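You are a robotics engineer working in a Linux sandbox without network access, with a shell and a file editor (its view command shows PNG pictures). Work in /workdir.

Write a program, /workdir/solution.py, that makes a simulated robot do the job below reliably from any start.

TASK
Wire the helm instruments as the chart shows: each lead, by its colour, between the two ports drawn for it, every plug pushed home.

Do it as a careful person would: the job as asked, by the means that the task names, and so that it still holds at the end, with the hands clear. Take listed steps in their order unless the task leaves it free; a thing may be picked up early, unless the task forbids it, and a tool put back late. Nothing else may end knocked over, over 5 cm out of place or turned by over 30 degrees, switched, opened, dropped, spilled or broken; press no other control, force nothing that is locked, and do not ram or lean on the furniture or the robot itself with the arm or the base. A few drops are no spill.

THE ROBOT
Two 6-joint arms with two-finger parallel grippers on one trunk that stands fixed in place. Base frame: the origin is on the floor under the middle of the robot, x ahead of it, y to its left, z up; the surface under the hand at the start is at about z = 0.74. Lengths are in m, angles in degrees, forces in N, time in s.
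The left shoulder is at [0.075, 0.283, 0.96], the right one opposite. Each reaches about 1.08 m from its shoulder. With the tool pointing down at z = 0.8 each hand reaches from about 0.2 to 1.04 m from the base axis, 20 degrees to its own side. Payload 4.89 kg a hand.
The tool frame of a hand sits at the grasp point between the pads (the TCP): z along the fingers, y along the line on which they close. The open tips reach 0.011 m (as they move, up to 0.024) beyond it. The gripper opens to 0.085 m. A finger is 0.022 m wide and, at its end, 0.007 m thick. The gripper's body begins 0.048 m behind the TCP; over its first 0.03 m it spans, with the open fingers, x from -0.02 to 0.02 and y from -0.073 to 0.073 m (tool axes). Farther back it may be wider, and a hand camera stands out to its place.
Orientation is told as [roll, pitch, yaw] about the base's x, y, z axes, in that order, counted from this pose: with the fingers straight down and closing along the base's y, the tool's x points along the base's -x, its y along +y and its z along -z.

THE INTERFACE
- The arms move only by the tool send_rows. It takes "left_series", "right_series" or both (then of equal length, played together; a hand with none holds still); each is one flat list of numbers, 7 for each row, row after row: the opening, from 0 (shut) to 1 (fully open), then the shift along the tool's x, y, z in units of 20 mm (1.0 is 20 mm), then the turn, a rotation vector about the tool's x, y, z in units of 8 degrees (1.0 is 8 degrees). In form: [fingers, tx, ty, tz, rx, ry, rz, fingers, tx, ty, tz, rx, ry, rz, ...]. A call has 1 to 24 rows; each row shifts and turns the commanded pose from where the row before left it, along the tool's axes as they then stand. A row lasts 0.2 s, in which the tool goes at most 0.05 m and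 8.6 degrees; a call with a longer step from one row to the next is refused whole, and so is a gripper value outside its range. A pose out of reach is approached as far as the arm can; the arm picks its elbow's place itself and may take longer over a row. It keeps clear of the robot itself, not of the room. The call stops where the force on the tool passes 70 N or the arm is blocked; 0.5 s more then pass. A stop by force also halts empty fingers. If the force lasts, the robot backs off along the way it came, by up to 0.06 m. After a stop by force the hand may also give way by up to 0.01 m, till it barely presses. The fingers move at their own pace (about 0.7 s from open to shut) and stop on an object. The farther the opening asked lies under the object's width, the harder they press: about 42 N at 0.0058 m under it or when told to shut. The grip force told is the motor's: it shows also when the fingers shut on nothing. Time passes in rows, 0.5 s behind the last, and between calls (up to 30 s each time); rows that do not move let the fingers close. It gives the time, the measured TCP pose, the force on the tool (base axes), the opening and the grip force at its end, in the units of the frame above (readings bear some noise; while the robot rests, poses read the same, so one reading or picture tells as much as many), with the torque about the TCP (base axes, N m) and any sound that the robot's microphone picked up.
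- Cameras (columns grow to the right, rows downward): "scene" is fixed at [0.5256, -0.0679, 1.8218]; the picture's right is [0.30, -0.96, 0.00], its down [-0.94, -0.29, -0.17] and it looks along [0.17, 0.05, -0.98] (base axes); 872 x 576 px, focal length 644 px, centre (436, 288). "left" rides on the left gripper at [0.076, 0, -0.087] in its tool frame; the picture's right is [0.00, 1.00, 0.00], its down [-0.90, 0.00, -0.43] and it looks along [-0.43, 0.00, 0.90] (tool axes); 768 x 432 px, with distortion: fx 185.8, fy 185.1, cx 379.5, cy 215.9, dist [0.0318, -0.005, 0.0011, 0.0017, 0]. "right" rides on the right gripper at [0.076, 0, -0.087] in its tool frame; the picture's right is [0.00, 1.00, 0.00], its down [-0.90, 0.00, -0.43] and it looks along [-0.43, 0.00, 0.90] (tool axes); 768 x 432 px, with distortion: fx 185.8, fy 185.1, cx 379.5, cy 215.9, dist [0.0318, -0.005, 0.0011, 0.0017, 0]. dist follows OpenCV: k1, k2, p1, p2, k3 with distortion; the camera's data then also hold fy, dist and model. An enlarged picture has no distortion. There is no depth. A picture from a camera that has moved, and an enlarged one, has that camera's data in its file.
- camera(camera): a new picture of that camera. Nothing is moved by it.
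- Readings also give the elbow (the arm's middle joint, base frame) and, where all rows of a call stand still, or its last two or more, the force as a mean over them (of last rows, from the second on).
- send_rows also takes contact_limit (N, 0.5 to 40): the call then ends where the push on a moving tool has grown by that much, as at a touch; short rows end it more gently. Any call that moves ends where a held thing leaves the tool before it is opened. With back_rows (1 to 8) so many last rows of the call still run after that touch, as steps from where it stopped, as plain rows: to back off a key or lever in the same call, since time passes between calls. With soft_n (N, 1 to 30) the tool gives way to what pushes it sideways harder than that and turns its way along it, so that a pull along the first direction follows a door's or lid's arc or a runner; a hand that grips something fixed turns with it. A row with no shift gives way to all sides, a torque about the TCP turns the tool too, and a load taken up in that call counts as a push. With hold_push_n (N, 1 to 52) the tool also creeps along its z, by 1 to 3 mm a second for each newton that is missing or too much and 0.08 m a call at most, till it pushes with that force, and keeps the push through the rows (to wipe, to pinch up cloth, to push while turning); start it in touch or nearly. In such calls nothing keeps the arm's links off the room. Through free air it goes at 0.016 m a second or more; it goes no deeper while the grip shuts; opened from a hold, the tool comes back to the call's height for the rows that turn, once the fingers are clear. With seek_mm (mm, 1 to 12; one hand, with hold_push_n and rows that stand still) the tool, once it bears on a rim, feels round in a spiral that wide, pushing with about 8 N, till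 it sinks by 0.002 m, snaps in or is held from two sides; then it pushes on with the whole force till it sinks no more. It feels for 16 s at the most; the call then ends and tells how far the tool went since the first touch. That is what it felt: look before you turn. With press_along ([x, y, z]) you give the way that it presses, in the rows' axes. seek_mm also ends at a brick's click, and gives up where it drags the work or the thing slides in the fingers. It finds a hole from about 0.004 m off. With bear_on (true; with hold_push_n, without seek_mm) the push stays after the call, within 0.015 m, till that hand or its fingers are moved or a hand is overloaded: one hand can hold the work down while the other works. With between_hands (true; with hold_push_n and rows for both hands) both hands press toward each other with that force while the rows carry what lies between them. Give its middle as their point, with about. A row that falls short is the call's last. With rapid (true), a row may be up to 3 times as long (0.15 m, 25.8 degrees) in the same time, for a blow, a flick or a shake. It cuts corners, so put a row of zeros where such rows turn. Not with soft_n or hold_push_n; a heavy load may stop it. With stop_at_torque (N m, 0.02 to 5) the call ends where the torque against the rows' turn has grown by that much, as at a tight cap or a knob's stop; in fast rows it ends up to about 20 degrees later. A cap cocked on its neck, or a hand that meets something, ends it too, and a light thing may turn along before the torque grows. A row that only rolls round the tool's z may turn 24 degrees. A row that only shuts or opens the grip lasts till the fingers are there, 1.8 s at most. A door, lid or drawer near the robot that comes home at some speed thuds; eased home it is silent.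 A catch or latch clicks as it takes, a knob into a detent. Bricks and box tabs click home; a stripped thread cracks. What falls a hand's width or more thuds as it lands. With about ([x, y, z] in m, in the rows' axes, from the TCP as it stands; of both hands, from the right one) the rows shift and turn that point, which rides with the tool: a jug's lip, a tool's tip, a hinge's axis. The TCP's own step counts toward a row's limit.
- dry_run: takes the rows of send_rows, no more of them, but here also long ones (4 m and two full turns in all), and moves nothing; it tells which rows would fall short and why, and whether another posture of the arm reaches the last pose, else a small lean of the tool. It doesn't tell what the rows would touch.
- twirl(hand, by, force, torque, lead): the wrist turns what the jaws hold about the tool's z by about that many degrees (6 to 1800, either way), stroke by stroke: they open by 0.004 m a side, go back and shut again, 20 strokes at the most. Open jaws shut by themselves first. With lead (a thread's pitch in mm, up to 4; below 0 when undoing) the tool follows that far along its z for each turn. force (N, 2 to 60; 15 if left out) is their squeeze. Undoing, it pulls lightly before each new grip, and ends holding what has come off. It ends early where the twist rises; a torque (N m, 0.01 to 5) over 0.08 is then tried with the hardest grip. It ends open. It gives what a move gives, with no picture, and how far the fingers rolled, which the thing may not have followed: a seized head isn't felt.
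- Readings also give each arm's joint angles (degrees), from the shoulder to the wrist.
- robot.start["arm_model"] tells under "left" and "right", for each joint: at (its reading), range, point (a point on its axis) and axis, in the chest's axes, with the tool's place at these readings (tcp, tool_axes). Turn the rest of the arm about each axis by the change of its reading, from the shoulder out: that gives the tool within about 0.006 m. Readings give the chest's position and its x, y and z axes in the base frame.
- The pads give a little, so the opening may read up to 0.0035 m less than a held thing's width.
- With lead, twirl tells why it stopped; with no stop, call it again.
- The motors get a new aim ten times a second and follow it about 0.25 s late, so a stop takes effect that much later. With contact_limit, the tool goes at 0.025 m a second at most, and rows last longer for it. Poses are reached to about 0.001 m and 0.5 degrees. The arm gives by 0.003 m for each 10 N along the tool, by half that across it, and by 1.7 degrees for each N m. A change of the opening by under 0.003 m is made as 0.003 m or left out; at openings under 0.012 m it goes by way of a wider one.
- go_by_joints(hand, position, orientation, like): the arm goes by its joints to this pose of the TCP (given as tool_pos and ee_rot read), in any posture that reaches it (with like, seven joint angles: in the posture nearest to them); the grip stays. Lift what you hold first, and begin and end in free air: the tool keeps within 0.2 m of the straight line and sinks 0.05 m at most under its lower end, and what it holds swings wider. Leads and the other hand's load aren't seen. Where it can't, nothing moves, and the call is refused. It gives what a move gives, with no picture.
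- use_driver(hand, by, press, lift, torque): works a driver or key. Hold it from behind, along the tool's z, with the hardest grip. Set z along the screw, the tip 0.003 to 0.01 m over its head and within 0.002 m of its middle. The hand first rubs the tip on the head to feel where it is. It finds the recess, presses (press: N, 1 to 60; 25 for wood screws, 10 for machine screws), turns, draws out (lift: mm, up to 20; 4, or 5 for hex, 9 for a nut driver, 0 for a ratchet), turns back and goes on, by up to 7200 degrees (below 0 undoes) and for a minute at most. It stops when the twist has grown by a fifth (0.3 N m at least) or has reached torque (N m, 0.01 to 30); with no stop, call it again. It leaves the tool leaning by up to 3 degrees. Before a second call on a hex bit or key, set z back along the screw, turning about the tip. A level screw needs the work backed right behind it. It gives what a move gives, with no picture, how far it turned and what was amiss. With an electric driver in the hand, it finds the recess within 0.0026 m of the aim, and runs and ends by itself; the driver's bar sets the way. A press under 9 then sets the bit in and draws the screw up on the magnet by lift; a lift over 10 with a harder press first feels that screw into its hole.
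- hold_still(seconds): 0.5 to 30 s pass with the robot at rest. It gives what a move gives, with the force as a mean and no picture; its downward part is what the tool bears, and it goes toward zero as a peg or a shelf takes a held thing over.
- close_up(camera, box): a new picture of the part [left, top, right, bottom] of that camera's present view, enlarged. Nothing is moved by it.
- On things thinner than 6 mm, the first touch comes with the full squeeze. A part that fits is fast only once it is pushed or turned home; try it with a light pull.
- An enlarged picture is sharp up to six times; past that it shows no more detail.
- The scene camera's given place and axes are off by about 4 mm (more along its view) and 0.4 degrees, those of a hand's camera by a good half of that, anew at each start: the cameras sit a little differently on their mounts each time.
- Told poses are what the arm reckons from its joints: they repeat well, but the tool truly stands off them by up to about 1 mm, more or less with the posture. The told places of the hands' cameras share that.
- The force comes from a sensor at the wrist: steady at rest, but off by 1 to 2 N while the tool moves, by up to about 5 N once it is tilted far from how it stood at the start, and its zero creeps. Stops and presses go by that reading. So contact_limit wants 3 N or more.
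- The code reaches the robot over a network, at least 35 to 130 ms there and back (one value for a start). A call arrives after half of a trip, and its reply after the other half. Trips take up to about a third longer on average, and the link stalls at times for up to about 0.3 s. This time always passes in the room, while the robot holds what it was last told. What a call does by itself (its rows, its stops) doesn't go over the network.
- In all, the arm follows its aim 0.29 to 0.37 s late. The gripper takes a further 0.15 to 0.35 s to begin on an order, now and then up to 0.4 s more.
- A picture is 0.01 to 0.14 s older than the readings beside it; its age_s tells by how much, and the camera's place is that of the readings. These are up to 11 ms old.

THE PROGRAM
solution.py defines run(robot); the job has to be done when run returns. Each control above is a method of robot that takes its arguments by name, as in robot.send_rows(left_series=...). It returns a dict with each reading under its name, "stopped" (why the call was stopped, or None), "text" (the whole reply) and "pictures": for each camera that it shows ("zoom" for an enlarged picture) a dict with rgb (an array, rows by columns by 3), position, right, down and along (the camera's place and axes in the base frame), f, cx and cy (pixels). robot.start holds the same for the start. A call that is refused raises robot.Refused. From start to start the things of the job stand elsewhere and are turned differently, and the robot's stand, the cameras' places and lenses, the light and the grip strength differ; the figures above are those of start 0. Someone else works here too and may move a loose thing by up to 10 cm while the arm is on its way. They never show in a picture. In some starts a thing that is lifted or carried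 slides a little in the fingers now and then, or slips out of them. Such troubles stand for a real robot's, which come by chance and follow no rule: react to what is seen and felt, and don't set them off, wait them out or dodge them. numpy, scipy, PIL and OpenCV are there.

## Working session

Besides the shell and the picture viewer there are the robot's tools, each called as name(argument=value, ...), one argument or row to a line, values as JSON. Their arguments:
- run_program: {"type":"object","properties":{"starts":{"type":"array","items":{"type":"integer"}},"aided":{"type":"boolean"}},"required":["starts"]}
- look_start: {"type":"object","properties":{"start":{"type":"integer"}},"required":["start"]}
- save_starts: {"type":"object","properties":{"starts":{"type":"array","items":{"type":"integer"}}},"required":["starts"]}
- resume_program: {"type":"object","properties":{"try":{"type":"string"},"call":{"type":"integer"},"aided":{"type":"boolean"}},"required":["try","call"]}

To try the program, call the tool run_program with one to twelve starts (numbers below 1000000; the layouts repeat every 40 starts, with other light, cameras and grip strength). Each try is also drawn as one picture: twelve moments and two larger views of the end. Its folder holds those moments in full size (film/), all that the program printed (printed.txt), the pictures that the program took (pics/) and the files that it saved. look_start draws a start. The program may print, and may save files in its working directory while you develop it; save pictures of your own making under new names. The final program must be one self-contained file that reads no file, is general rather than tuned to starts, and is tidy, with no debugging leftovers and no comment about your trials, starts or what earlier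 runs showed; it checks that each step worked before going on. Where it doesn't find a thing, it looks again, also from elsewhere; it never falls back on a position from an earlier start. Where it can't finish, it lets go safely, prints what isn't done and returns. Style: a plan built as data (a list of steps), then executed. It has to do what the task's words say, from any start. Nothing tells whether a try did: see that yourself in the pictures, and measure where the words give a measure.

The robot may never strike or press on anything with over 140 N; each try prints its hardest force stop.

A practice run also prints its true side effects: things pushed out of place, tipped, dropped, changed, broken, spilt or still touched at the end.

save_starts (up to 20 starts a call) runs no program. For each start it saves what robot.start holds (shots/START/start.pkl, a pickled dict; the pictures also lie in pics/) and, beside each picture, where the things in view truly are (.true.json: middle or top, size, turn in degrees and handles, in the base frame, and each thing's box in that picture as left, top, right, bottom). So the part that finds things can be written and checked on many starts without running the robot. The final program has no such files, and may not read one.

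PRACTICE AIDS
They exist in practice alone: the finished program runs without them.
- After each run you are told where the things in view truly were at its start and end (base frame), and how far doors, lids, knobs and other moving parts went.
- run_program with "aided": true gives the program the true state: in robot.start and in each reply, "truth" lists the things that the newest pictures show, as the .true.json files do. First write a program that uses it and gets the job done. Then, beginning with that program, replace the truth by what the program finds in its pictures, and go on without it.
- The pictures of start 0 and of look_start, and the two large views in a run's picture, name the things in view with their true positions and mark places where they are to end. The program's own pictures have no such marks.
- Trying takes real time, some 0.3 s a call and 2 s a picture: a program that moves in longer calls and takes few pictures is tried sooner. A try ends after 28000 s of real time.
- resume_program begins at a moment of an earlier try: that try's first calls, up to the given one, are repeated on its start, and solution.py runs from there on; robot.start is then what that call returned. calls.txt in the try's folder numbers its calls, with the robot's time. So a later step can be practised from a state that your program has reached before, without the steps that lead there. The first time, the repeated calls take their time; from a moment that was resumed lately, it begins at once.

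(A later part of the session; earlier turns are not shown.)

View /workdir/tmp/a.png

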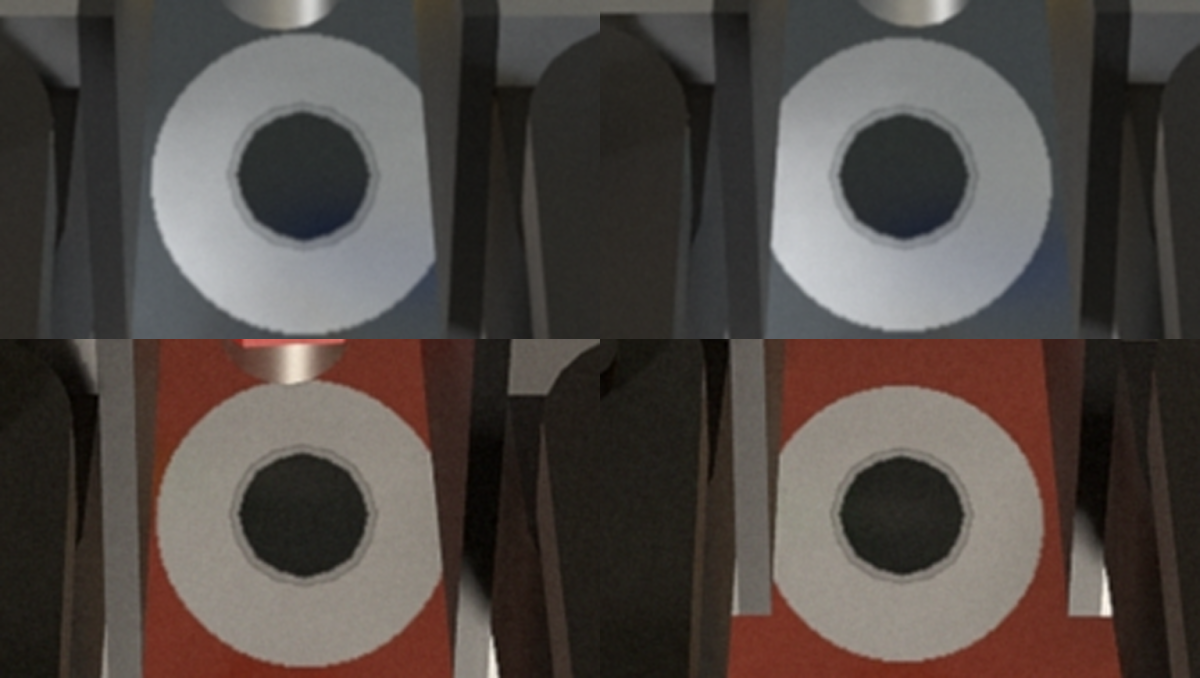

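```bash
cd /workdir && awk '/STEP connect yellow AERIAL GPS 1/,/STEP connect red/' runs/008_start0/trace.txt | cut -c1-160 | tail -28; for s in 0 15; do grep -E "^(push|seating)" runs/008_start$s/trace.txt | awk '/^push/{gsub(/[\[,]/,"",$3); printf "%s:%s%s ",$2,-$3,($NF=="True"?"*":"")} /^seat/{print $2,$3}'; done
```

```text
    t604.4 l n6 {'hold_push_n': 35.0, 'bear_on': True} [0.65, -0.0791, 0.776] [0.0, 0.0, -0.3] F[-10.0, 7.3, 35.4] g0.0 31.8  
    t608.5 r n12 {'contact_limit': 12} [0.7708, -0.3313, 0.8156] [-0.1, -20.3, -0.8] F[-0.3, 0.7, 0.1] g0.0155 41.9  
sight [-0.9, 1.7, 1.1, 0.0, 0.0, -0.0] 0.958 [2.9, 0.7, -0.2, -1.9, 0.8, -0.0] 0.463
    t610.0 r n1 {'contact_limit': 12} [0.7665, -0.3301, 0.8172] [-0.1, -20.3, -0.3] F[0.1, 0.4, -0.6] g0.0155 41.8  
sight [-0.1, -0.0, -0.3, -0.0, 0.0, 0.0] 0.993 [1.0, 0.0, -0.2, -1.5, 1.5, -0.1] 0.466
    t612.4 r n6 {'contact_limit': 12} [0.7949, -0.3307, 0.8168] [0.1, -22.5, -0.4] F[-0.8, 0.5, -0.1] g0.0155 41.3  
aimed [-29.7, 0.2, 0.1, 0.2, -0.3, 0.1] [-0.8, 0.5, -0.1]
    t616.2 r n15 {'contact_limit': 11} [0.8083, -0.3305, 0.8148] [0.1, -22.0, -0.4] F[-6.1, 1.7, -2.2] g0.0155 42.1  
entered 9.2 [-16.5, 0.6, -2.0, 0.2, 0.2, 0.1] [-5.3, 1.2, -2.1]
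    t617.7 r n3  [0.809, -0.3305, 0.8147] [0.1, -21.9, -0.3] F[-8.7, 2.2, -1.9] g0.0155 42.6  
push 9.8 [-7.9, 1.7, -1.8] False
    t619.1 r n3  [0.8099, -0.3304, 0.8147] [0.1, -21.8, -0.4] F[-11.3, 1.1, -1.2] g0.0155 41.7  
push 10.7 [-10.5, 0.6, -1.1] False
    t620.5 r n3  [0.812, -0.3308, 0.815] [0.2, -21.7, -0.3] F[-12.1, 2.2, -1.4] g0.0155 42.0  
push 12.8 [-11.3, 1.7, -1.3] False
    t621.9 r n3  [0.8137, -0.3305, 0.8149] [0.2, -21.7, -0.3] F[-12.0, 1.4, -2.4] g0.0155 40.9  ['heard: snap']
push 14.5 [-11.2, 0.9, -2.3] False
    t623.3 r n3  [0.8145, -0.3305, 0.8152] [0.2, -21.5, -0.3] F[-16.7, 2.1, -1.3] g0.0155 41.8  
push 15.2 [-15.9, 1.6, -1.2] True
    t624.7 r n3  [0.8147, -0.3304, 0.8153] [0.1, -21.1, -0.4] F[-22.0, 0.6, -0.4] g0.0155 41.8  
push 15.3 [-21.2, 0.1, -0.3] True
    t625.7 r n1  [0.8146, -0.3304, 0.8152] [0.1, -21.4, -0.4] F[-12.1, 0.4, -2.4] g0.0155 41.7  
    t627.7 r n1  [0.8148, -0.3305, 0.8152] [0.0, -21.4, -0.5] F[-0.5, 0.0, 0.0] g0.0276 0.0  
    t629.6 r n5  [0.7965, -0.3315, 0.8675] [-0.2, -22.6, -0.4] F[0.3, 0.5, -0.5] g0.0276 0.1  
seating AERIAL GPS [-15.2, -0.3, 0.0, -0.6, 0.0, 0.1] 0.5 0.417 0.546
    t631.8 l n5  [0.6501, -0.0792, 0.9309] [0.0, 0.0, -0.3] F[0.0, 0.8, 1.0] g0.0 34.0  
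    t633.4 r n3  [0.7975, -0.3316, 0.947] [-0.1, -22.5, -0.4] F[-0.3, 0.3, -0.2] g0.0276 0.1  
STEP connect red PLOTTER POWER 0
8.1:11.3 9.8:11.8 11.7:12.1 12.7:13.8* 12.7:20.2* PLOTTER DATA
6.6:6.7 6.7:9.8 7.8:16.4 8.6:20.1 11.9:16 12.6:17* 12.6:24.9* RADIO DATA
9.9:9.5 12.1:9.1 13.3:11.4* 13.7:15.8* PLOTTER DEPTH
7.9:6.1 8.1:11.6 8.6:14.4 9.4:18.3 12.6:16.1 13.5:19* 14.2:22.5* 14.6:26.4* SOUNDER DEPTH
6.7:13.7 7.5:18.4 8.1:21.2 12.0:16.3 12.3:19.3* PLOTTER GPS
9.8:7.9 10.7:10.5 12.8:11.3 14.5:11.2 15.2:15.9* 15.3:21.2* AERIAL GPS
7.8:11.2 8.5:13.7 12.4:10 12.6:14.4* PLOTTER POWER
7.2:12.9 7.9:16.8 8.5:20.7 11.7:17.5 12.9:19.2* 12.9:26.4* SUPPLY 12
7.6:11.8 8.4:15.7 10.1:15.5 11.6:16.1 12.9:20.6* 12.8:25.8* PLOTTER DATA
7.9:12.4 8.5:15.3 10.3:13.6 12.1:13.6 12.7:18.2* 12.7:26* RADIO DATA
7.0:3.4 7.1:10.7 8.2:14.6 10.1:13.8 12.0:14 12.1:21.2* PLOTTER DEPTH
7.5:9.8 9.7:11.2 10.9:11.5 12.4:13.3* 12.5:21.3* SOUNDER DEPTH
8.0:11.6 10.2:11.1 11.8:11.7 12.6:16.2* 12.7:24.3* PLOTTER GPS
6.4:4.7 6.6:7.6 8.3:10.2 8.6:12.9 9.7:16.5 10.3:20.8 12.5:21 13.3:23.1 13.9:28.1* 14.2:32.5* AERIAL GPS
10.2:7.2 11.3:10.3 12.0:15.1 12.8:17.8 14.9:17.8 15.9:22.2* 16.1:28* PLOTTER POWER
8.6:11.6 10.1:12.4 12.0:11.9 13.1:15.5* 13.1:23.5* SUPPLY 12
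```

run_program(
  starts=[1,3,4,5,6,8,10,11,12,13,14,16],
)

```text
start 1: the program ran to its end; ended at 711 s after 350 calls; force stops 0; side effects: none; picture: runs/009_start1/film.png
truly, at the start (base frame, m): red instrument lead middle [0.669, -0.032, 0.755]; red instrument plug middle [0.666, 0.253, 0.76], turned 2.0 degrees; red instrument plug middle [0.672, -0.316, 0.76], turned 2.0 degrees; yellow instrument lead middle [0.712, 0.059, 0.755]; yellow instrument plug middle [0.71, 0.343, 0.76], turned 2.0 degrees; yellow instrument plug middle [0.716, -0.226, 0.76], turned 2.0 degrees; blue instrument lead middle [0.758, -0.011, 0.755]; blue instrument plug middle [0.756, 0.274, 0.76], turned 2.0 degrees; blue instrument plug middle [0.762, -0.295, 0.76], turned 2.0 degrees; green instrument lead middle [0.803, 0.079, 0.755]; green instrument plug middle [0.8, 0.364, 0.76], turned 2.0 degrees; green instrument plug middle [0.806, -0.205, 0.76], turned 2.0 degrees; helm instrument board middle [0.808, 0.03, 0.803], turned -90.0 degrees
truly, at the end (base frame, m): red instrument lead middle [0.768, 0.177, 0.771]; red instrument plug middle [0.877, 0.375, 0.797], turned -96.0 degrees; red instrument plug middle [0.882, 0.027, 0.797], turned 94.0 degrees; yellow instrument lead middle [0.782, -0.101, 0.77]; yellow instrument plug middle [0.882, 0.08, 0.797], turned -70.0 degrees; yellow instrument plug middle [0.887, -0.312, 0.797], turned -96.0 degrees; blue instrument lead middle [0.79, -0.058, 0.771]; blue instrument plug middle [0.883, -0.027, 0.797], turned 158.0 degrees; blue instrument plug middle [0.886, -0.223, 0.797], turned 99.0 degrees; green instrument lead middle [0.762, 0.006, 0.771]; green instrument plug middle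 [0.88, 0.171, 0.797], turned -67.0 degrees; green instrument plug middle [0.884, -0.082, 0.797], turned 100.0 degrees
truly, parts that move: watermaker seacock turns from 0 (shut) to 90 (open) degrees: -0 at the start, -0 to -0 on the way, -0 at the end
All leads are wired.

start 3: the program ran to its end; ended at 759 s after 382 calls; force stops 0; side effects: none; picture: runs/009_start3/film.png
truly, at the start (base frame, m): red instrument lead middle [0.569, -0.006, 0.755]; red instrument plug middle [0.568, 0.278, 0.76], turned 1.0 degrees; red instrument plug middle [0.57, -0.291, 0.76], turned 1.0 degrees; yellow instrument lead middle [0.613, 0.084, 0.755]; yellow instrument plug middle [0.613, 0.368, 0.76], turned 1.0 degrees; yellow instrument plug middle [0.614, -0.2, 0.76], turned 1.0 degrees; blue instrument lead middle [0.658, 0.014, 0.755]; blue instrument plug middle [0.658, 0.298, 0.76], turned 1.0 degrees; blue instrument plug middle [0.66, -0.27, 0.76], turned 1.0 degrees; green instrument lead middle [0.704, 0.104, 0.755]; green instrument plug middle [0.703, 0.389, 0.76], turned 1.0 degrees; green instrument plug middle [0.704, -0.18, 0.76], turned 1.0 degrees; helm instrument board middle [0.709, 0.054, 0.803], turned -90.0 degrees
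truly, at the end (base frame, m): red instrument lead middle [0.668, 0.203, 0.771]; red instrument plug middle [0.78, 0.399, 0.797], turned 109.0 degrees; red instrument plug middle [0.78, 0.051, 0.797], turned 89.0 degrees; yellow instrument lead middle [0.68, -0.073, 0.77]; yellow instrument plug middle [0.78, 0.104, 0.797], turned -84.0 degrees; yellow instrument plug middle [0.78, -0.288, 0.797], turned -93.0 degrees; blue instrument lead middle [0.686, -0.033, 0.771]; blue instrument plug middle [0.78, -0.003, 0.797], turned -98.0 degrees; blue instrument plug middle [0.78, -0.199, 0.797], turned 102.0 degrees; green instrument lead middle [0.659, 0.033, 0.771]; green instrument plug middle [0.78, 0.196, 0.797], turned -78.0 degrees; green instrument plug middle [0.78, -0.057, 0.797], turned 102.0 degrees
truly, parts that move: watermaker seacock turns from 0 (shut) to 90 (open) degrees: -0 at the start, -0 to -0 on the way, -0 at the end
connect yellow PLOTTER GPS: the yellow plug does not go into PLOTTER GPS
All leads are wired.

start 4: the program ran to its end; ended at 695 s after 330 calls; force stops 0; side effects: none; picture: runs/009_start4/film.png
truly, at the start (base frame, m): red instrument lead middle [0.63, -0.06, 0.755]; red instrument plug middle [0.629, 0.224, 0.76], turned 1.0 degrees; red instrument plug middle [0.63, -0.345, 0.76], turned 1.0 degrees; yellow instrument lead middle [0.674, 0.03, 0.755]; yellow instrument plug middle [0.675, 0.314, 0.76], turned 1.0 degrees; yellow instrument plug middle [0.676, -0.255, 0.76], turned 1.0 degrees; blue instrument lead middle [0.719, -0.04, 0.755]; blue instrument plug middle [0.719, 0.244, 0.76], turned 1.0 degrees; blue instrument plug middle [0.72, -0.325, 0.76], turned 1.0 degrees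; green instrument lead middle [0.765, 0.05, 0.755]; green instrument plug middle [0.765, 0.334, 0.76], turned 2.0 degrees; green instrument plug middle [0.766, -0.235, 0.76], turned 1.0 degrees
truly, at the end (base frame, m): red instrument lead middle [0.729, 0.149, 0.771]; red instrument plug middle [0.841, 0.345, 0.797], turned -86.0 degrees; red instrument plug middle [0.841, -0.003, 0.797], turned 77.0 degrees; yellow instrument lead middle [0.739, -0.13, 0.77]; yellow instrument plug middle [0.841, 0.05, 0.797], turned -78.0 degrees; yellow instrument plug middle [0.841, -0.342, 0.797], turned -93.0 degrees; blue instrument lead middle [0.748, -0.087, 0.771]; blue instrument plug middle [0.841, -0.057, 0.797], turned -101.0 degrees; blue instrument plug middle [0.841, -0.253, 0.797], turned 97.0 degrees; green instrument lead middle [0.721, -0.021, 0.771]; green instrument plug middle [0.841, 0.141, 0.797], turned -49.0 degrees; green instrument plug middle [0.841, -0.112, 0.797], turned 99.0 degrees
truly, parts that move: watermaker seacock turns from 0 (shut) to 90 (open) degrees: -0 at the start, -0 to -0 on the way, -0 at the end
All leads are wired.

start 5: the program ran to its end; ended at 1438 s after 685 calls; force stops 0; side effects: none; picture: runs/009_start5/film.png
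truly, at the start (base frame, m): red instrument lead middle [0.672, -0.134, 0.755]; red instrument plug middle [0.668, 0.15, 0.76], turned 2.0 degrees; red instrument plug middle [0.677, -0.419, 0.76], turned 2.0 degrees; yellow instrument lead middle [0.715, -0.043, 0.755]; yellow instrument plug middle [0.712, 0.241, 0.76], turned 2.0 degrees; yellow instrument plug middle [0.72, -0.328, 0.76], turned 2.0 degrees; blue instrument lead middle [0.761, -0.113, 0.755]; blue instrument plug middle [0.758, 0.171, 0.76], turned 2.0 degrees; blue instrument plug middle [0.766, -0.397, 0.76], turned 2.0 degrees; green instrument lead middle [0.806, -0.022, 0.755]; green instrument plug middle [0.802, 0.262, 0.76], turned 2.0 degrees; green instrument plug middle [0.81, -0.307, 0.76], turned 2.0 degrees
truly, at the end (base frame, m): red instrument lead middle [0.768, 0.078, 0.77]; red instrument plug middle [0.878, 0.273, 0.797], turned 33.0 degrees; red instrument plug middle [0.883, -0.074, 0.797], turned 96.0 degrees; yellow instrument lead middle [0.724, -0.197, 0.762]; yellow instrument plug middle [0.882, -0.021, 0.797], turned -76.0 degrees; yellow instrument plug middle [0.757, -0.405, 0.76], turned -92.0 degrees; blue instrument lead middle [0.791, -0.158, 0.771]; blue instrument plug middle [0.883, -0.128, 0.797], turned 108.0 degrees; blue instrument plug middle [0.886, -0.324, 0.797], turned 113.0 degrees; green instrument lead middle [0.762, -0.095, 0.771]; green instrument plug middle [0.88, 0.07, 0.797], turned -64.0 degrees; green instrument plug middle [0.884, -0.183, 0.797], turned 105.0 degrees
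truly, parts that move: watermaker seacock turns from 0 (shut) to 90 (open) degrees: -0 at the start, -0 to -0 on the way, -0 at the end
connect yellow AERIAL GPS: the left hand did not get where it was sent (None)
connect yellow AERIAL GPS: the left hand did not get where it was sent (None)
connect yellow AERIAL GPS: the left hand did not get where it was sent (None)
connect yellow AERIAL GPS: the left hand did not get where it was sent (None)
connect yellow AERIAL GPS: the left hand did not get where it was sent (None)
connect yellow AERIAL GPS: the left hand did not get where it was sent (None)
connect yellow AERIAL GPS: the left hand did not get where it was sent (None)
check yellow AERIAL GPS: the left hand did not get where it was sent (None)
check yellow AERIAL GPS: the left hand did not get where it was sent (None)
check yellow AERIAL GPS: the left hand did not get where it was sent (None)
check yellow AERIAL GPS: the left hand did not get where it was sent (None)
check yellow AERIAL GPS: the left hand did not get where it was sent (None)
check yellow AERIAL GPS: the left hand did not get where it was sent (None)
check yellow AERIAL GPS: the left hand did not get where it was sent (None)
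Not done: yellow in AERIAL GPS

start 6: the program ran to its end; ended at 700 s after 326 calls; force stops 0; side effects: none; picture: runs/009_start6/film.png
truly, at the start (base frame, m): red instrument lead middle [0.667, -0.112, 0.755]; red instrument plug middle [0.661, 0.173, 0.76], turned 2.0 degrees; red instrument plug middle [0.672, -0.396, 0.76], turned 2.0 degrees; yellow instrument lead middle [0.71, -0.021, 0.755]; yellow instrument plug middle [0.705, 0.264, 0.76], turned 2.0 degrees; yellow instrument plug middle [0.716, -0.305, 0.76], turned 2.0 degrees; blue instrument lead middle [0.756, -0.09, 0.755]; blue instrument plug middle [0.751, 0.194, 0.76], turned 2.0 degrees; blue instrument plug middle [0.762, -0.375, 0.76], turned 2.0 degrees; green instrument lead middle [0.8, 0.001, 0.755]; green instrument plug middle [0.795, 0.285, 0.76], turned 2.0 degrees; green instrument plug middle [0.805, -0.284, 0.76], turned 2.0 degrees
truly, at the end (base frame, m): red instrument lead middle [0.763, 0.099, 0.771]; red instrument plug middle [0.871, 0.297, 0.797], turned -109.0 degrees; red instrument plug middle [0.877, -0.051, 0.797], turned -96.0 degrees; yellow instrument lead middle [0.777, -0.179, 0.77]; yellow instrument plug middle [0.876, 0.002, 0.797], turned -74.0 degrees; yellow instrument plug middle [0.883, -0.39, 0.797], turned -92.0 degrees; blue instrument lead middle [0.785, -0.136, 0.771]; blue instrument plug middle [0.878, -0.105, 0.797], turned -96.0 degrees; blue instrument plug middle [0.881, -0.301, 0.797], turned 126.0 degrees; green instrument lead middle [0.757, -0.071, 0.771]; green instrument plug middle [0.874, 0.093, 0.797], turned -37.0 degrees; green instrument plug middle [0.879, -0.16, 0.797], turned 98.0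 degrees
truly, parts that move: watermaker seacock turns from 0 (shut) to 90 (open) degrees: -0 at the start, -0 to -0 on the way, -0 at the end
All leads are wired.

start 8: the program ran to its end; ended at 680 s after 330 calls; force stops 0; side effects: none; picture: runs/009_start8/film.png
truly, at the start (base frame, m): red instrument lead middle [0.564, -0.03, 0.755]; red instrument plug middle [0.558, 0.254, 0.76], turned 2.0 degrees; red instrument plug middle [0.569, -0.315, 0.76], turned 2.0 degrees; yellow instrument lead middle [0.606, 0.061, 0.755]; yellow instrument plug middle [0.602, 0.345, 0.76], turned 2.0 degrees; yellow instrument plug middle [0.613, -0.224, 0.76], turned 2.0 degrees; blue instrument lead middle [0.653, -0.009, 0.755]; blue instrument plug middle [0.648, 0.276, 0.76], turned 2.0 degrees; blue instrument plug middle [0.659, -0.293, 0.76], turned 2.0 degrees; green instrument lead middle [0.696, 0.082, 0.755]; green instrument plug middle [0.691, 0.366, 0.76], turned 2.0 degrees; green instrument plug middle [0.702, -0.203, 0.76], turned 2.0 degrees
truly, at the end (base frame, m): red instrument lead middle [0.66, 0.181, 0.771]; red instrument plug middle [0.768, 0.378, 0.797], turned -87.0 degrees; red instrument plug middle [0.774, 0.03, 0.797], turned -92.0 degrees; yellow instrument lead middle [0.674, -0.098, 0.771]; yellow instrument plug middle [0.773, 0.084, 0.797], turned -60.0 degrees; yellow instrument plug middle [0.78, -0.309, 0.797], turned -92.0 degrees; blue instrument lead middle [0.682, -0.055, 0.771]; blue instrument plug middle [0.775, -0.024, 0.797], turned -93.0 degrees; blue instrument plug middle [0.778, -0.22, 0.797], turned 105.0 degrees; green instrument lead middle [0.654, 0.01, 0.771]; green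 instrument plug middle [0.771, 0.175, 0.797], turned -68.0 degrees; green instrument plug middle [0.776, -0.078, 0.797], turned 101.0 degrees
truly, parts that move: watermaker seacock turns from 0 (shut) to 90 (open) degrees: -0 at the start, -0 to -0 on the way, -0 at the end
All leads are wired.

start 10: the program ran to its end; ended at 691 s after 342 calls; force stops 0; side effects: none; picture: runs/009_start10/film.png
truly, at the start (base frame, m): red instrument lead middle [0.666, -0.074, 0.755]; red instrument plug middle [0.665, 0.21, 0.76], turned 1.0 degrees; red instrument plug middle [0.667, -0.359, 0.76], turned 1.0 degrees; yellow instrument lead middle [0.71, 0.016, 0.755]; yellow instrument plug middle [0.709, 0.3, 0.76], turned 1.0 degrees; yellow instrument plug middle [0.711, -0.269, 0.76], turned 1.0 degrees; blue instrument lead middle [0.755, -0.055, 0.755]; blue instrument plug middle [0.754, 0.23, 0.76], turned 1.0 degrees; blue instrument plug middle [0.757, -0.339, 0.76], turned 1.0 degrees; green instrument lead middle [0.8, 0.036, 0.755]; green instrument plug middle [0.799, 0.32, 0.76], turned 2.0 degrees; green instrument plug middle [0.801, -0.249, 0.76], turned 1.0 degrees
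truly, at the end (base frame, m): red instrument lead middle [0.765, 0.134, 0.771]; red instrument plug middle [0.876, 0.331, 0.797], turned -112.0 degrees; red instrument plug middle [0.877, -0.017, 0.797], turned -82.0 degrees; yellow instrument lead middle [0.775, -0.144, 0.77]; yellow instrument plug middle [0.877, 0.037, 0.797], turned -53.0 degrees; yellow instrument plug middle [0.877, -0.356, 0.797], turned -93.0 degrees; blue instrument lead middle [0.783, -0.101, 0.771]; blue instrument plug middle [0.877, -0.071, 0.797], turned -94.0 degrees; blue instrument plug middle [0.877, -0.267, 0.797], turned 99.0 degrees; green instrument lead middle [0.756, -0.036, 0.771]; green instrument plug middle [0.876, 0.128, 0.797], turned -62.0 degrees; green instrument plug middle [0.877, -0.125, 0.797], turned 99.0 degrees
truly, parts that move: watermaker seacock turns from 0 (shut) to 90 (open) degrees: -0 at the start, -0 to -0 on the way, -0 at the end
All leads are wired.

start 11: the program ran to its end; ended at 694 s after 336 calls; force stops 0; side effects: none; picture: runs/009_start11/film.png
truly, at the start (base frame, m): red instrument lead middle [0.523, -0.071, 0.755]; red instrument plug middle [0.517, 0.214, 0.76], turned 2.0 degrees; red instrument plug middle [0.528, -0.355, 0.76], turned 2.0 degrees; yellow instrument lead middle [0.565, 0.02, 0.755]; yellow instrument plug middle [0.561, 0.305, 0.76], turned 2.0 degrees; yellow instrument plug middle [0.572, -0.264, 0.76], turned 2.0 degrees; blue instrument lead middle [0.612, -0.049, 0.755]; blue instrument plug middle [0.607, 0.235, 0.76], turned 2.0 degrees; blue instrument plug middle [0.618, -0.333, 0.76], turned 2.0 degrees; green instrument lead middle [0.655, 0.042, 0.755];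 green instrument plug middle [0.65, 0.326, 0.76], turned 2.0 degrees; green instrument plug middle [0.661, -0.243, 0.76], turned 2.0 degrees; helm instrument board middle [0.662, -0.008, 0.803], turned -89.0 degrees; wiring chart middle [0.944, -0.014, 0.873], turned -90.0 degrees
truly, at the end (base frame, m): red instrument lead middle [0.618, 0.14, 0.771]; red instrument plug middle [0.726, 0.338, 0.797], turned -92.0 degrees; red instrument plug middle [0.732, -0.01, 0.797], turned 80.0 degrees; yellow instrument lead middle [0.633, -0.138, 0.77]; yellow instrument plug middle [0.732, 0.044, 0.797], turned -56.0 degrees; yellow instrument plug middle [0.739, -0.349, 0.797], turned -93.0 degrees; blue instrument lead middle [0.642, -0.094, 0.771]; blue instrument plug middle [0.734, -0.064, 0.797], turned -102.0 degrees; blue instrument plug middle [0.737, -0.26, 0.797], turned 104.0 degrees; green instrument lead middle [0.612, -0.03, 0.771]; green instrument plug middle [0.73, 0.135, 0.797], turned -79.0 degrees; green instrument plug middle [0.735, -0.118, 0.797], turned 101.0 degrees
truly, parts that move: watermaker seacock turns from 0 (shut) to 90 (open) degrees: -0 at the start, -0 to -0 on the way, -0 at the end
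All leads are wired.

start 12: the program ran to its end; ended at 676 s after 332 calls; force stops 0; side effects: none; picture: runs/009_start12/film.png
truly, at the start (base frame, m): red instrument lead middle [0.621, -0.127, 0.755]; red instrument plug middle [0.617, 0.157, 0.76], turned 2.0 degrees; red instrument plug middle [0.625, -0.412, 0.76], turned 2.0 degrees; yellow instrument lead middle [0.664, -0.036, 0.755]; yellow instrument plug middle [0.661, 0.248, 0.76], turned 2.0 degrees; yellow instrument plug middle [0.669, -0.321, 0.76], turned 2.0 degrees; blue instrument lead middle [0.71, -0.107, 0.755]; blue instrument plug middle [0.707, 0.178, 0.76], turned 2.0 degrees; blue instrument plug middle [0.715, -0.391, 0.76], turned 2.0 degrees; green instrument lead middle [0.755, -0.016, 0.755]; green instrument plug middle [0.751, 0.269, 0.76], turned 2.0 degrees; green instrument plug middle [0.759, -0.3, 0.76], turned 2.0 degrees
truly, at the end (base frame, m): red instrument lead middle [0.719, 0.082, 0.771]; red instrument plug middle [0.828, 0.28, 0.797], turned -96.0 degrees; red instrument plug middle [0.832, -0.068, 0.797], turned -94.0 degrees; yellow instrument lead middle [0.732, -0.195, 0.771]; yellow instrument plug middle [0.831, -0.014, 0.797], turned -71.0 degrees; yellow instrument plug middle [0.835, -0.407, 0.797], turned -92.0 degrees; blue instrument lead middle [0.739, -0.153, 0.771]; blue instrument plug middle [0.832, -0.122, 0.797], turned -172.0 degrees; blue instrument plug middle [0.834, -0.318, 0.797], turned 103.0 degrees; green instrument lead middle [0.711, -0.088, 0.771]; green instrument plug middle [0.83, 0.077, 0.797], turned -74.0 degrees; green instrument plug middle [0.833, -0.176, 0.797], turned 99.0 degrees
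truly, parts that move: watermaker seacock turns from 0 (shut) to 90 (open) degrees: -0 at the start, -0 to -0 on the way, -0 at the end
All leads are wired.

start 13: the program ran to its end; ended at 706 s after 335 calls; force stops 0; side effects: none; picture: runs/009_start13/film.png
truly, at the start (base frame, m): red instrument lead middle [0.623, -0.116, 0.755]; red instrument plug middle [0.622, 0.168, 0.76], turned 1.0 degrees; red instrument plug middle [0.623, -0.401, 0.76], turned 1.0 degrees; yellow instrument lead middle [0.667, -0.026, 0.755]; yellow instrument plug middle [0.667, 0.258, 0.76], turned 1.0 degrees; yellow instrument plug middle [0.668, -0.311, 0.76], turned 1.0 degrees; blue instrument lead middle [0.712, -0.097, 0.755]; blue instrument plug middle [0.712, 0.188, 0.76], turned 1.0 degrees; blue instrument plug middle [0.713, -0.381, 0.76], turned 1.0 degrees; green instrument lead middle [0.758, -0.007, 0.755]; green instrument plug middle [0.758, 0.278, 0.76], turned 1.0 degrees; green instrument plug middle [0.758, -0.291, 0.76], turned 1.0 degrees; helm instrument board middle [0.763, -0.057, 0.803], turned -90.0 degrees
truly, at the end (base frame, m): red instrument lead middle [0.723, 0.091, 0.771]; red instrument plug middle [0.834, 0.288, 0.797], turned -105.0 degrees; red instrument plug middle [0.834, -0.06, 0.797], turned -80.0 degrees; yellow instrument lead middle [0.732, -0.187, 0.77]; yellow instrument plug middle [0.834, -0.006, 0.797], turned -67.0 degrees; yellow instrument plug middle [0.834, -0.399, 0.797], turned -94.0 degrees; blue instrument lead middle [0.742, -0.142, 0.771]; blue instrument plug middle [0.834, -0.114, 0.797], turned -144.0 degrees; blue instrument plug middle [0.834, -0.31, 0.797],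 turned 100.0 degrees; green instrument lead middle [0.713, -0.079, 0.771]; green instrument plug middle [0.834, 0.085, 0.797], turned -78.0 degrees; green instrument plug middle [0.834, -0.168, 0.797], turned 102.0 degrees
truly, parts that move: watermaker seacock turns from 0 (shut) to 90 (open) degrees: -0 at the start, -0 to -0 on the way, -0 at the end
All leads are wired.

start 14: the program ran to its end; ended at 692 s after 338 calls; force stops 0; side effects: none; picture: runs/009_start14/film.png
truly, at the start (base frame, m): red instrument lead middle [0.613, 0.003, 0.755]; red instrument plug middle [0.611, 0.287, 0.76], turned 2.0 degrees; red instrument plug middle [0.616, -0.282, 0.76], turned 2.0 degrees; yellow instrument lead middle [0.657, 0.093, 0.755]; yellow instrument plug middle [0.655, 0.377, 0.76], turned 2.0 degrees; yellow instrument plug middle [0.66, -0.192, 0.76], turned 2.0 degrees; blue instrument lead middle [0.702, 0.023, 0.755]; blue instrument plug middle [0.7, 0.308, 0.76], turned 1.0 degrees; blue instrument plug middle [0.705, -0.261, 0.76], turned 2.0 degrees; green instrument lead middle [0.747, 0.113, 0.755]; green instrument plug middle [0.745, 0.398, 0.76], turned 2.0 degrees; green instrument plug middle [0.75, -0.171, 0.76], turned 1.0 degrees
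truly, at the end (base frame, m): red instrument lead middle [0.712, 0.211, 0.771]; red instrument plug middle [0.821, 0.409, 0.797], turned -100.0 degrees; red instrument plug middle [0.824, 0.061, 0.797], turned -99.0 degrees; yellow instrument lead middle [0.723, -0.066, 0.77]; yellow instrument plug middle [0.823, 0.115, 0.797], turned -70.0 degrees; yellow instrument plug middle [0.826, -0.277, 0.797], turned -93.0 degrees; blue instrument lead middle [0.731, -0.023, 0.771]; blue instrument plug middle [0.824, 0.007, 0.797], turned -96.0 degrees; blue instrument plug middle [0.826, -0.189, 0.797], turned 124.0 degrees; green instrument lead middle [0.704, 0.041, 0.771]; green instrument plug middle [0.823, 0.206, 0.797], turned -36.0 degrees; green instrument plug middle [0.825, -0.047, 0.797], turned 98.0 degrees
truly, parts that move: watermaker seacock turns from 0 (shut) to 90 (open) degrees: -0 at the start, -0 to -0 on the way, -0 at the end
All leads are wired.

start 16: the program ran to its end; ended at 665 s after 325 calls; force stops 0; side effects: none; picture: runs/009_start16/film.png
truly, at the start (base frame, m): red instrument lead middle [0.509, -0.048, 0.755]; red instrument plug middle [0.509, 0.236, 0.76], turned 1.0 degrees; red instrument plug middle [0.509, -0.333, 0.76], turned 1.0 degrees; yellow instrument lead middle [0.554, 0.042, 0.755]; yellow instrument plug middle [0.555, 0.326, 0.76], turned 1.0 degrees; yellow instrument plug middle [0.555, -0.243, 0.76], turned 1.0 degrees; blue instrument lead middle [0.599, -0.029, 0.755]; blue instrument plug middle [0.599, 0.256, 0.76], turned 1.0 degrees; blue instrument plug middle [0.599, -0.313, 0.76], turned 1.0 degrees; green instrument lead middle [0.644, 0.061, 0.755];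 green instrument plug middle [0.645, 0.346, 0.76], turned 1.0 degrees; green instrument plug middle [0.645, -0.223, 0.76], turned 1.0 degrees; helm instrument board middle [0.649, 0.012, 0.803], turned -90.0 degrees
truly, at the end (base frame, m): red instrument lead middle [0.61, 0.16, 0.771]; red instrument plug middle [0.721, 0.356, 0.797], turned -102.0 degrees; red instrument plug middle [0.72, 0.008, 0.797], turned -94.0 degrees; yellow instrument lead middle [0.618, -0.118, 0.77]; yellow instrument plug middle [0.72, 0.062, 0.797], turned -58.0 degrees; yellow instrument plug middle [0.72, -0.33, 0.797], turned -93.0 degrees; blue instrument lead middle [0.628, -0.074, 0.771]; blue instrument plug middle [0.72, -0.045, 0.797], turned -106.0 degrees; blue instrument plug middle [0.72, -0.241, 0.797], turned 97.0 degrees; green instrument lead middle [0.6, -0.011, 0.771]; green instrument plug middle [0.721, 0.153, 0.797], turned -75.0 degrees; green instrument plug middle [0.72, -0.1, 0.797], turned 101.0 degrees
truly, parts that move: watermaker seacock turns from 0 (shut) to 90 (open) degrees: -0 at the start, -0 to -0 on the way, -0 at the end
All leads are wired.
```

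```bash
cd /workdir && cp solution.py tmp/sol_v009.py && awk '/STEP connect yellow AERIAL GPS 0/,/STEP connect yellow AERIAL GPS 1/' runs/009_start5/trace.txt | cut -c1-420 | tail -22; echo; awk '/STEP connect yellow PLOTTER GPS 0/,/STEP connect yellow PLOTTER GPS 1/' runs/009_start3/trace.txt | cut -c1-230 | tail -52
```

```text
    t432.0 r n19 {'contact_limit': 4} [0.719, -0.3115, 0.7784] [0.1, -20.1, -89.5] F[0.7, 0.4, 2.0] g0.0276 0.0 stopped in row 19 (right hand): the force on the tool changed by as much as was asked; the commanded pose now lies on the row's line, as far along as  ['head pan, tilt: [-7.0, 43.2]']
    t432.9 r n1  [0.719, -0.3118, 0.7792] [0.1, -20.1, -89.5] F[0.4, 1.1, 1.3] g0.0276 0.1  ['head pan, tilt: [-7.0, 43.2]']
touch -1.0
    t434.4 r n1  [0.719, -0.3118, 0.7793] [0.1, -20.1, -89.5] F[0.4, 0.5, 1.5] g0.0155 37.0  ['head pan, tilt: [-7.0, 43.2]']
    t438.3 r n16 {'contact_limit': 12} [0.7186, -0.3113, 0.8543] [0.1, -20.1, -89.5] F[0.4, 1.2, 0.7] g0.0155 36.4  ['head pan, tilt: [-7.0, 43.2]']
    t443.8 r n28 {'contact_limit': 12} [0.789, -0.4056, 0.8563] [0.0, -19.8, -9.0] F[-0.9, 0.9, 0.2] g0.0155 36.7  ['head pan, tilt: [-7.0, 43.2]']
    t445.3 r n28 {'contact_limit': 12} [0.7977, -0.4166, 0.8564] [0.1, -20.2, 1.2] F[-0.2, 0.7, -0.5] g0.0155 36.5  ['head pan, tilt: [-7.0, 43.2]']
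    t449.4 l n17  [0.7379, -0.1578, 0.9443] [0.0, -0.1, 0.8] F[-0.5, 0.3, 0.8] g0.0 29.2  ['head pan, tilt: [-7.0, 43.2]']
board [899.1, -70.1, 796.6, 0.0, 0.0, 1.0] [0.928, 0.947, 0.975, 0.664, 0.658, 0.818, 0.0, 0.215, 0.958, 0.624, 0.637]
steady [-115.5, -83.5, -21.2, 0.0, -180.0, -0.0]
    t452.3 l n3  [0.7573, -0.1557, 0.9138] [-0.1, -0.2, 1.3] F[-0.2, -0.1, 0.3] g0.0 28.5  ['head pan, tilt: [-7.0, 43.2]']
PRINT connect yellow AERIAL GPS: the left hand did not get where it was sent (None)
    t453.2 l n1  [0.756, -0.1551, 0.9233] [-0.3, -0.4, 1.3] F[-0.3, -0.5, 0.1] g0.0 29.7  ['head pan, tilt: [-7.0, 43.2]']
    t457.5 l n17  [0.3815, 0.3609, 1.0492] [-0.3, -0.1, -0.2] F[-0.3, -0.2, 0.6] g0.0 29.3  ['head pan, tilt: [-7.0, 43.2]']
    t458.6 r n2 {'contact_limit': 12} [0.7977, -0.4168, 0.8563] [0.1, -20.2, 1.2] F[-0.2, 0.2, -0.4] g0.0155 37.1  ['head pan, tilt: [-7.0, 43.2]']
    t462.2 r n14 {'contact_limit': 12} [0.7371, -0.4022, 0.8552] [0.1, -19.8, 1.1] F[0.0, 0.3, -0.4] g0.0155 36.9  ['head pan, tilt: [-7.0, 43.2]']
    t467.7 r n39 {'contact_limit': 4} [0.738, -0.4027, 0.784] [0.1, -19.8, 1.1] F[-0.3, 0.1, 0.9] g0.0155 36.7  ['head pan, tilt: [-7.0, 43.2]']
    t468.9 r n39 {'contact_limit': 4} [0.7378, -0.4027, 0.7808] [0.1, -19.8, 1.1] F[0.5, 0.9, 0.7] g0.0155 36.2 stopped in row 3 (right hand): the force on the tool changed by as much as was asked; the commanded pose now lies on the row's line, as far along as t ['head pan, tilt: [-7.0, 43.2]']
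    t469.8 r n1  [0.7377, -0.4026, 0.7818] [0.1, -19.8, 1.1] F[0.0, 0.4, 0.5] g0.0155 36.8  ['head pan, tilt: [-7.0, 43.2]']
    t471.1 r n1  [0.7378, -0.4025, 0.7818] [0.1, -19.8, 0.6] F[-0.2, 0.4, 0.3] g0.0276 0.1  ['head pan, tilt: [-7.0, 43.2]']
    t472.8 r n5  [0.7376, -0.4028, 0.9446] [0.1, -19.8, 0.6] F[-0.2, 0.9, -0.1] g0.0276 0.1  ['head pan, tilt: [-7.0, 43.2]']
STEP connect yellow AERIAL GPS 1

    t327.2 l n18 {'contact_limit': 4} [0.6147, 0.3587, 0.7782] [0.1, -20.1, 89.5] F[-1.4, -0.5, 0.8] g0.0272 0.0 stopped in row 18 (left hand): the force on the tool changed by as much as was asked; the commanded pose now lies on 
    t328.0 l n1  [0.6138, 0.3593, 0.7792] [0.1, -20.1, 89.5] F[-1.3, -0.3, 0.2] g0.0272 0.0  
touch -1.2
    t329.3 l n1  [0.6137, 0.3593, 0.7793] [0.1, -20.1, 90.0] F[-1.6, -0.3, 0.4] g0.0156 41.7  
    t333.1 l n16 {'contact_limit': 12} [0.6139, 0.3588, 0.8539] [0.1, -20.1, 90.0] F[-1.3, -0.6, -0.2] g0.0156 41.3  
    t338.6 l n55 {'contact_limit': 12} [0.647, 0.245, 0.8542] [0.2, -20.2, 50.0] F[-1.2, 0.1, 0.0] g0.0156 41.7  
    t344.1 l n55 {'contact_limit': 12} [0.6803, 0.1325, 0.8559] [0.3, -20.2, 10.0] F[-1.0, -0.2, -0.2] g0.0156 41.3  
    t346.1 l n55 {'contact_limit': 12} [0.6881, 0.1041, 0.8565] [0.1, -20.3, -0.1] F[-0.5, -0.3, 0.1] g0.0156 42.4  
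    t349.6 r n10  [0.634, -0.1564, 0.9465] [0.0, -0.1, 0.0] F[-0.9, -0.3, 0.8] g0.0 31.3  
board [794.7, 52.8, 797.4, 0.0, 0.0, 0.2] [0.927, 0.947, 0.971, 0.639, 0.963, 0.943, 0.625, 0.566, 0.98, 0.0, 0.934]
steady [-154.5, -208.0, -21.2, 0.0, 180.0, 0.0]
    t352.1 r n2  [0.6403, -0.1553, 0.8754] [0.0, 0.0, 0.0] F[-0.5, 0.9, 1.7] g0.0 31.1  
    t356.1 r n17 {'contact_limit': 8} [0.6406, -0.1557, 0.791] [0.0, 0.0, 0.5] F[0.0, 0.4, 0.8] g0.0 30.7  
    t358.8 r n13 {'contact_limit': 4} [0.6401, -0.1557, 0.7755] [0.0, 0.0, 0.5] F[-0.2, 0.3, 1.2] g0.0 31.2 stopped in row 11 (right hand): the force on the tool changed by as much as was asked; the commanded pose now lies on the 
    t360.7 r n6 {'hold_push_n': 35.0, 'bear_on': True} [0.6401, -0.1557, 0.7754] [-0.1, 0.0, 0.5] F[-9.7, -3.2, 35.6] g0.0 31.7  
    t364.8 l n13 {'contact_limit': 12} [0.7254, 0.1032, 0.816] [0.1, -20.4, 0.0] F[-0.4, -0.7, 0.5] g0.0156 41.8  
sight [-0.4, 2.1, 0.4, -0.0, 0.0, -0.0] 0.878
    t366.0 l n2 {'contact_limit': 12} [0.7246, 0.1053, 0.8161] [-0.2, -19.7, 0.6] F[-0.6, -0.5, 0.2] g0.0156 42.1  
sight [-0.1, -0.1, -0.2, -0.0, 0.0, -0.0] 0.937
hold [-1.0, 0.1, -0.1, 0.2, 0.7, 0.2] 0.661
    t368.9 l n8 {'contact_limit': 12} [0.7545, 0.1054, 0.8168] [0.2, -20.4, -0.1] F[-1.0, -0.3, -0.1] g0.0156 42.0  
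aimed [-30.5, 0.0, 0.1, 0.4, 0.3, -0.1] [-1.0, -0.3, -0.1]
    t371.1 l n14 {'contact_limit': 11} [0.758, 0.1052, 0.8173] [0.3, -20.2, 0.0] F[-2.4, 0.6, 1.3] g0.0156 41.6 stopped in row 8 (left hand): the force on the tool changed by as much as was asked; the commanded pose now lies on th
entered -1.3 [-27.0, -0.1, 0.6, 0.5, 0.5, 0.1] [-1.4, 0.9, 1.4]
    t372.6 l n4  [0.7458, 0.1051, 0.816] [0.1, -20.7, 0.0] F[-0.3, 0.0, 0.5] g0.0156 41.3  
    t374.4 l n6 {'contact_limit': 12} [0.7253, 0.1059, 0.8173] [-0.4, -20.7, 0.2] F[-0.9, -0.5, 0.3] g0.0156 41.8  
sight [0.3, -0.1, 0.2, 0.0, 0.0, -0.0] 0.931
hold [-0.9, 0.0, -0.1, 0.4, 0.8, 0.2] 0.671
    t377.3 l n8 {'contact_limit': 12} [0.7555, 0.1058, 0.8164] [-0.4, -20.7, -0.3] F[-1.0, -0.5, 0.5] g0.0156 42.1  
aimed [-29.6, 0.2, -0.5, 0.0, 0.1, -0.4] [-1.0, -0.5, 0.5]
    t379.4 l n14 {'contact_limit': 11} [0.758, 0.1056, 0.8174] [-0.2, -20.3, -0.2] F[-2.1, 0.4, 0.6] g0.0156 41.5 stopped in row 8 (left hand): the force on the tool changed by as much as was asked; the commanded pose now lies on 
entered -1.5 [-27.2, 0.1, 0.5, 0.2, 0.5, -0.2] [-1.1, 0.9, 0.1]
    t380.8 l n4  [0.7466, 0.1047, 0.816] [-0.4, -20.8, -0.2] F[-0.5, 0.0, 0.5] g0.0156 41.7  
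    t382.7 l n6 {'contact_limit': 12} [0.7251, 0.1058, 0.8176] [-0.3, -20.7, 0.1] F[-0.4, -0.5, 0.3] g0.0156 41.4  
sight [0.1, 0.1, -0.3, -0.0, 0.0, -0.0] 0.932
hold [-0.8, 0.0, -0.2, 0.3, 0.5, 0.3] 0.649
    t385.6 l n8 {'contact_limit': 12} [0.7554, 0.1058, 0.8162] [-0.3, -20.7, 0.2] F[-0.7, -0.5, 0.6] g0.0156 42.1  
aimed [-29.7, 0.3, -0.5, 0.0, -0.2, 0.2] [-0.7, -0.5, 0.6]
    t387.6 l n14 {'contact_limit': 11} [0.758, 0.1054, 0.8171] [-0.2, -20.4, 0.2] F[-1.9, 0.4, 1.6] g0.0156 42.2 stopped in row 7 (left hand): the force on the tool changed by as much as was asked; the commanded pose now lies on t
entered -1.5 [-27.2, -0.1, 0.4, 0.1, 0.1, 0.2] [-1.2, 0.9, 1.0]
    t389.1 l n4  [0.746, 0.1063, 0.8156] [-0.2, -20.4, 0.2] F[-0.3, -0.4, 0.3] g0.0156 42.1  
PRINT connect yellow PLOTTER GPS: the yellow plug does not go into PLOTTER GPS
    t390.7 r n5  [0.64, -0.1557, 0.9307] [0.0, -0.1, 0.5] F[-0.6, 0.2, 0.7] g0.0 30.5  
    t393.2 r n9  [0.3802, -0.3593, 1.0498] [0.1, 0.1, 0.1] F[0.4, 0.4, -0.1] g0.0 31.0  
    t397.1 l n12 {'contact_limit': 12} [0.6944, 0.1058, 0.8147] [-0.2, -20.3, 0.2] F[-0.6, -0.2, 0.1] g0.0156 42.2  
    t401.1 l n16 {'contact_limit': 12} [0.6829, 0.0474, 0.8578] [-0.4, -20.8, -0.3] F[-0.4, 0.1, 0.3] g0.0156 41.7  
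    t406.5 l n40 {'contact_limit': 4} [0.6841, 0.0473, 0.7865] [-0.4, -20.8, -0.3] F[-0.6, -0.1, 0.6] g0.0156 41.7  
    t407.8 l n40 {'contact_limit': 4} [0.684, 0.0474, 0.7831] [-0.4, -20.7, -0.3] F[-0.7, -0.8, 1.2] g0.0156 41.5 stopped in row 4 (left hand): the force on the tool changed by as much as was asked; the commanded pose now lies on 
    t408.7 l n1  [0.6839, 0.0476, 0.7841] [-0.4, -20.8, -0.3] F[-0.8, -0.3, 0.9] g0.0156 41.9  
    t410.0 l n1  [0.6839, 0.0476, 0.7842] [-0.4, -20.8, -0.3] F[-1.0, -0.4, 0.7] g0.0276 0.1  
    t411.7 l n5  [0.6848, 0.0472, 0.9447] [-0.3, -20.4, -0.3] F[-0.7, -0.2, 0.1] g0.0276 0.0  
STEP connect yellow PLOTTER GPS 1
```

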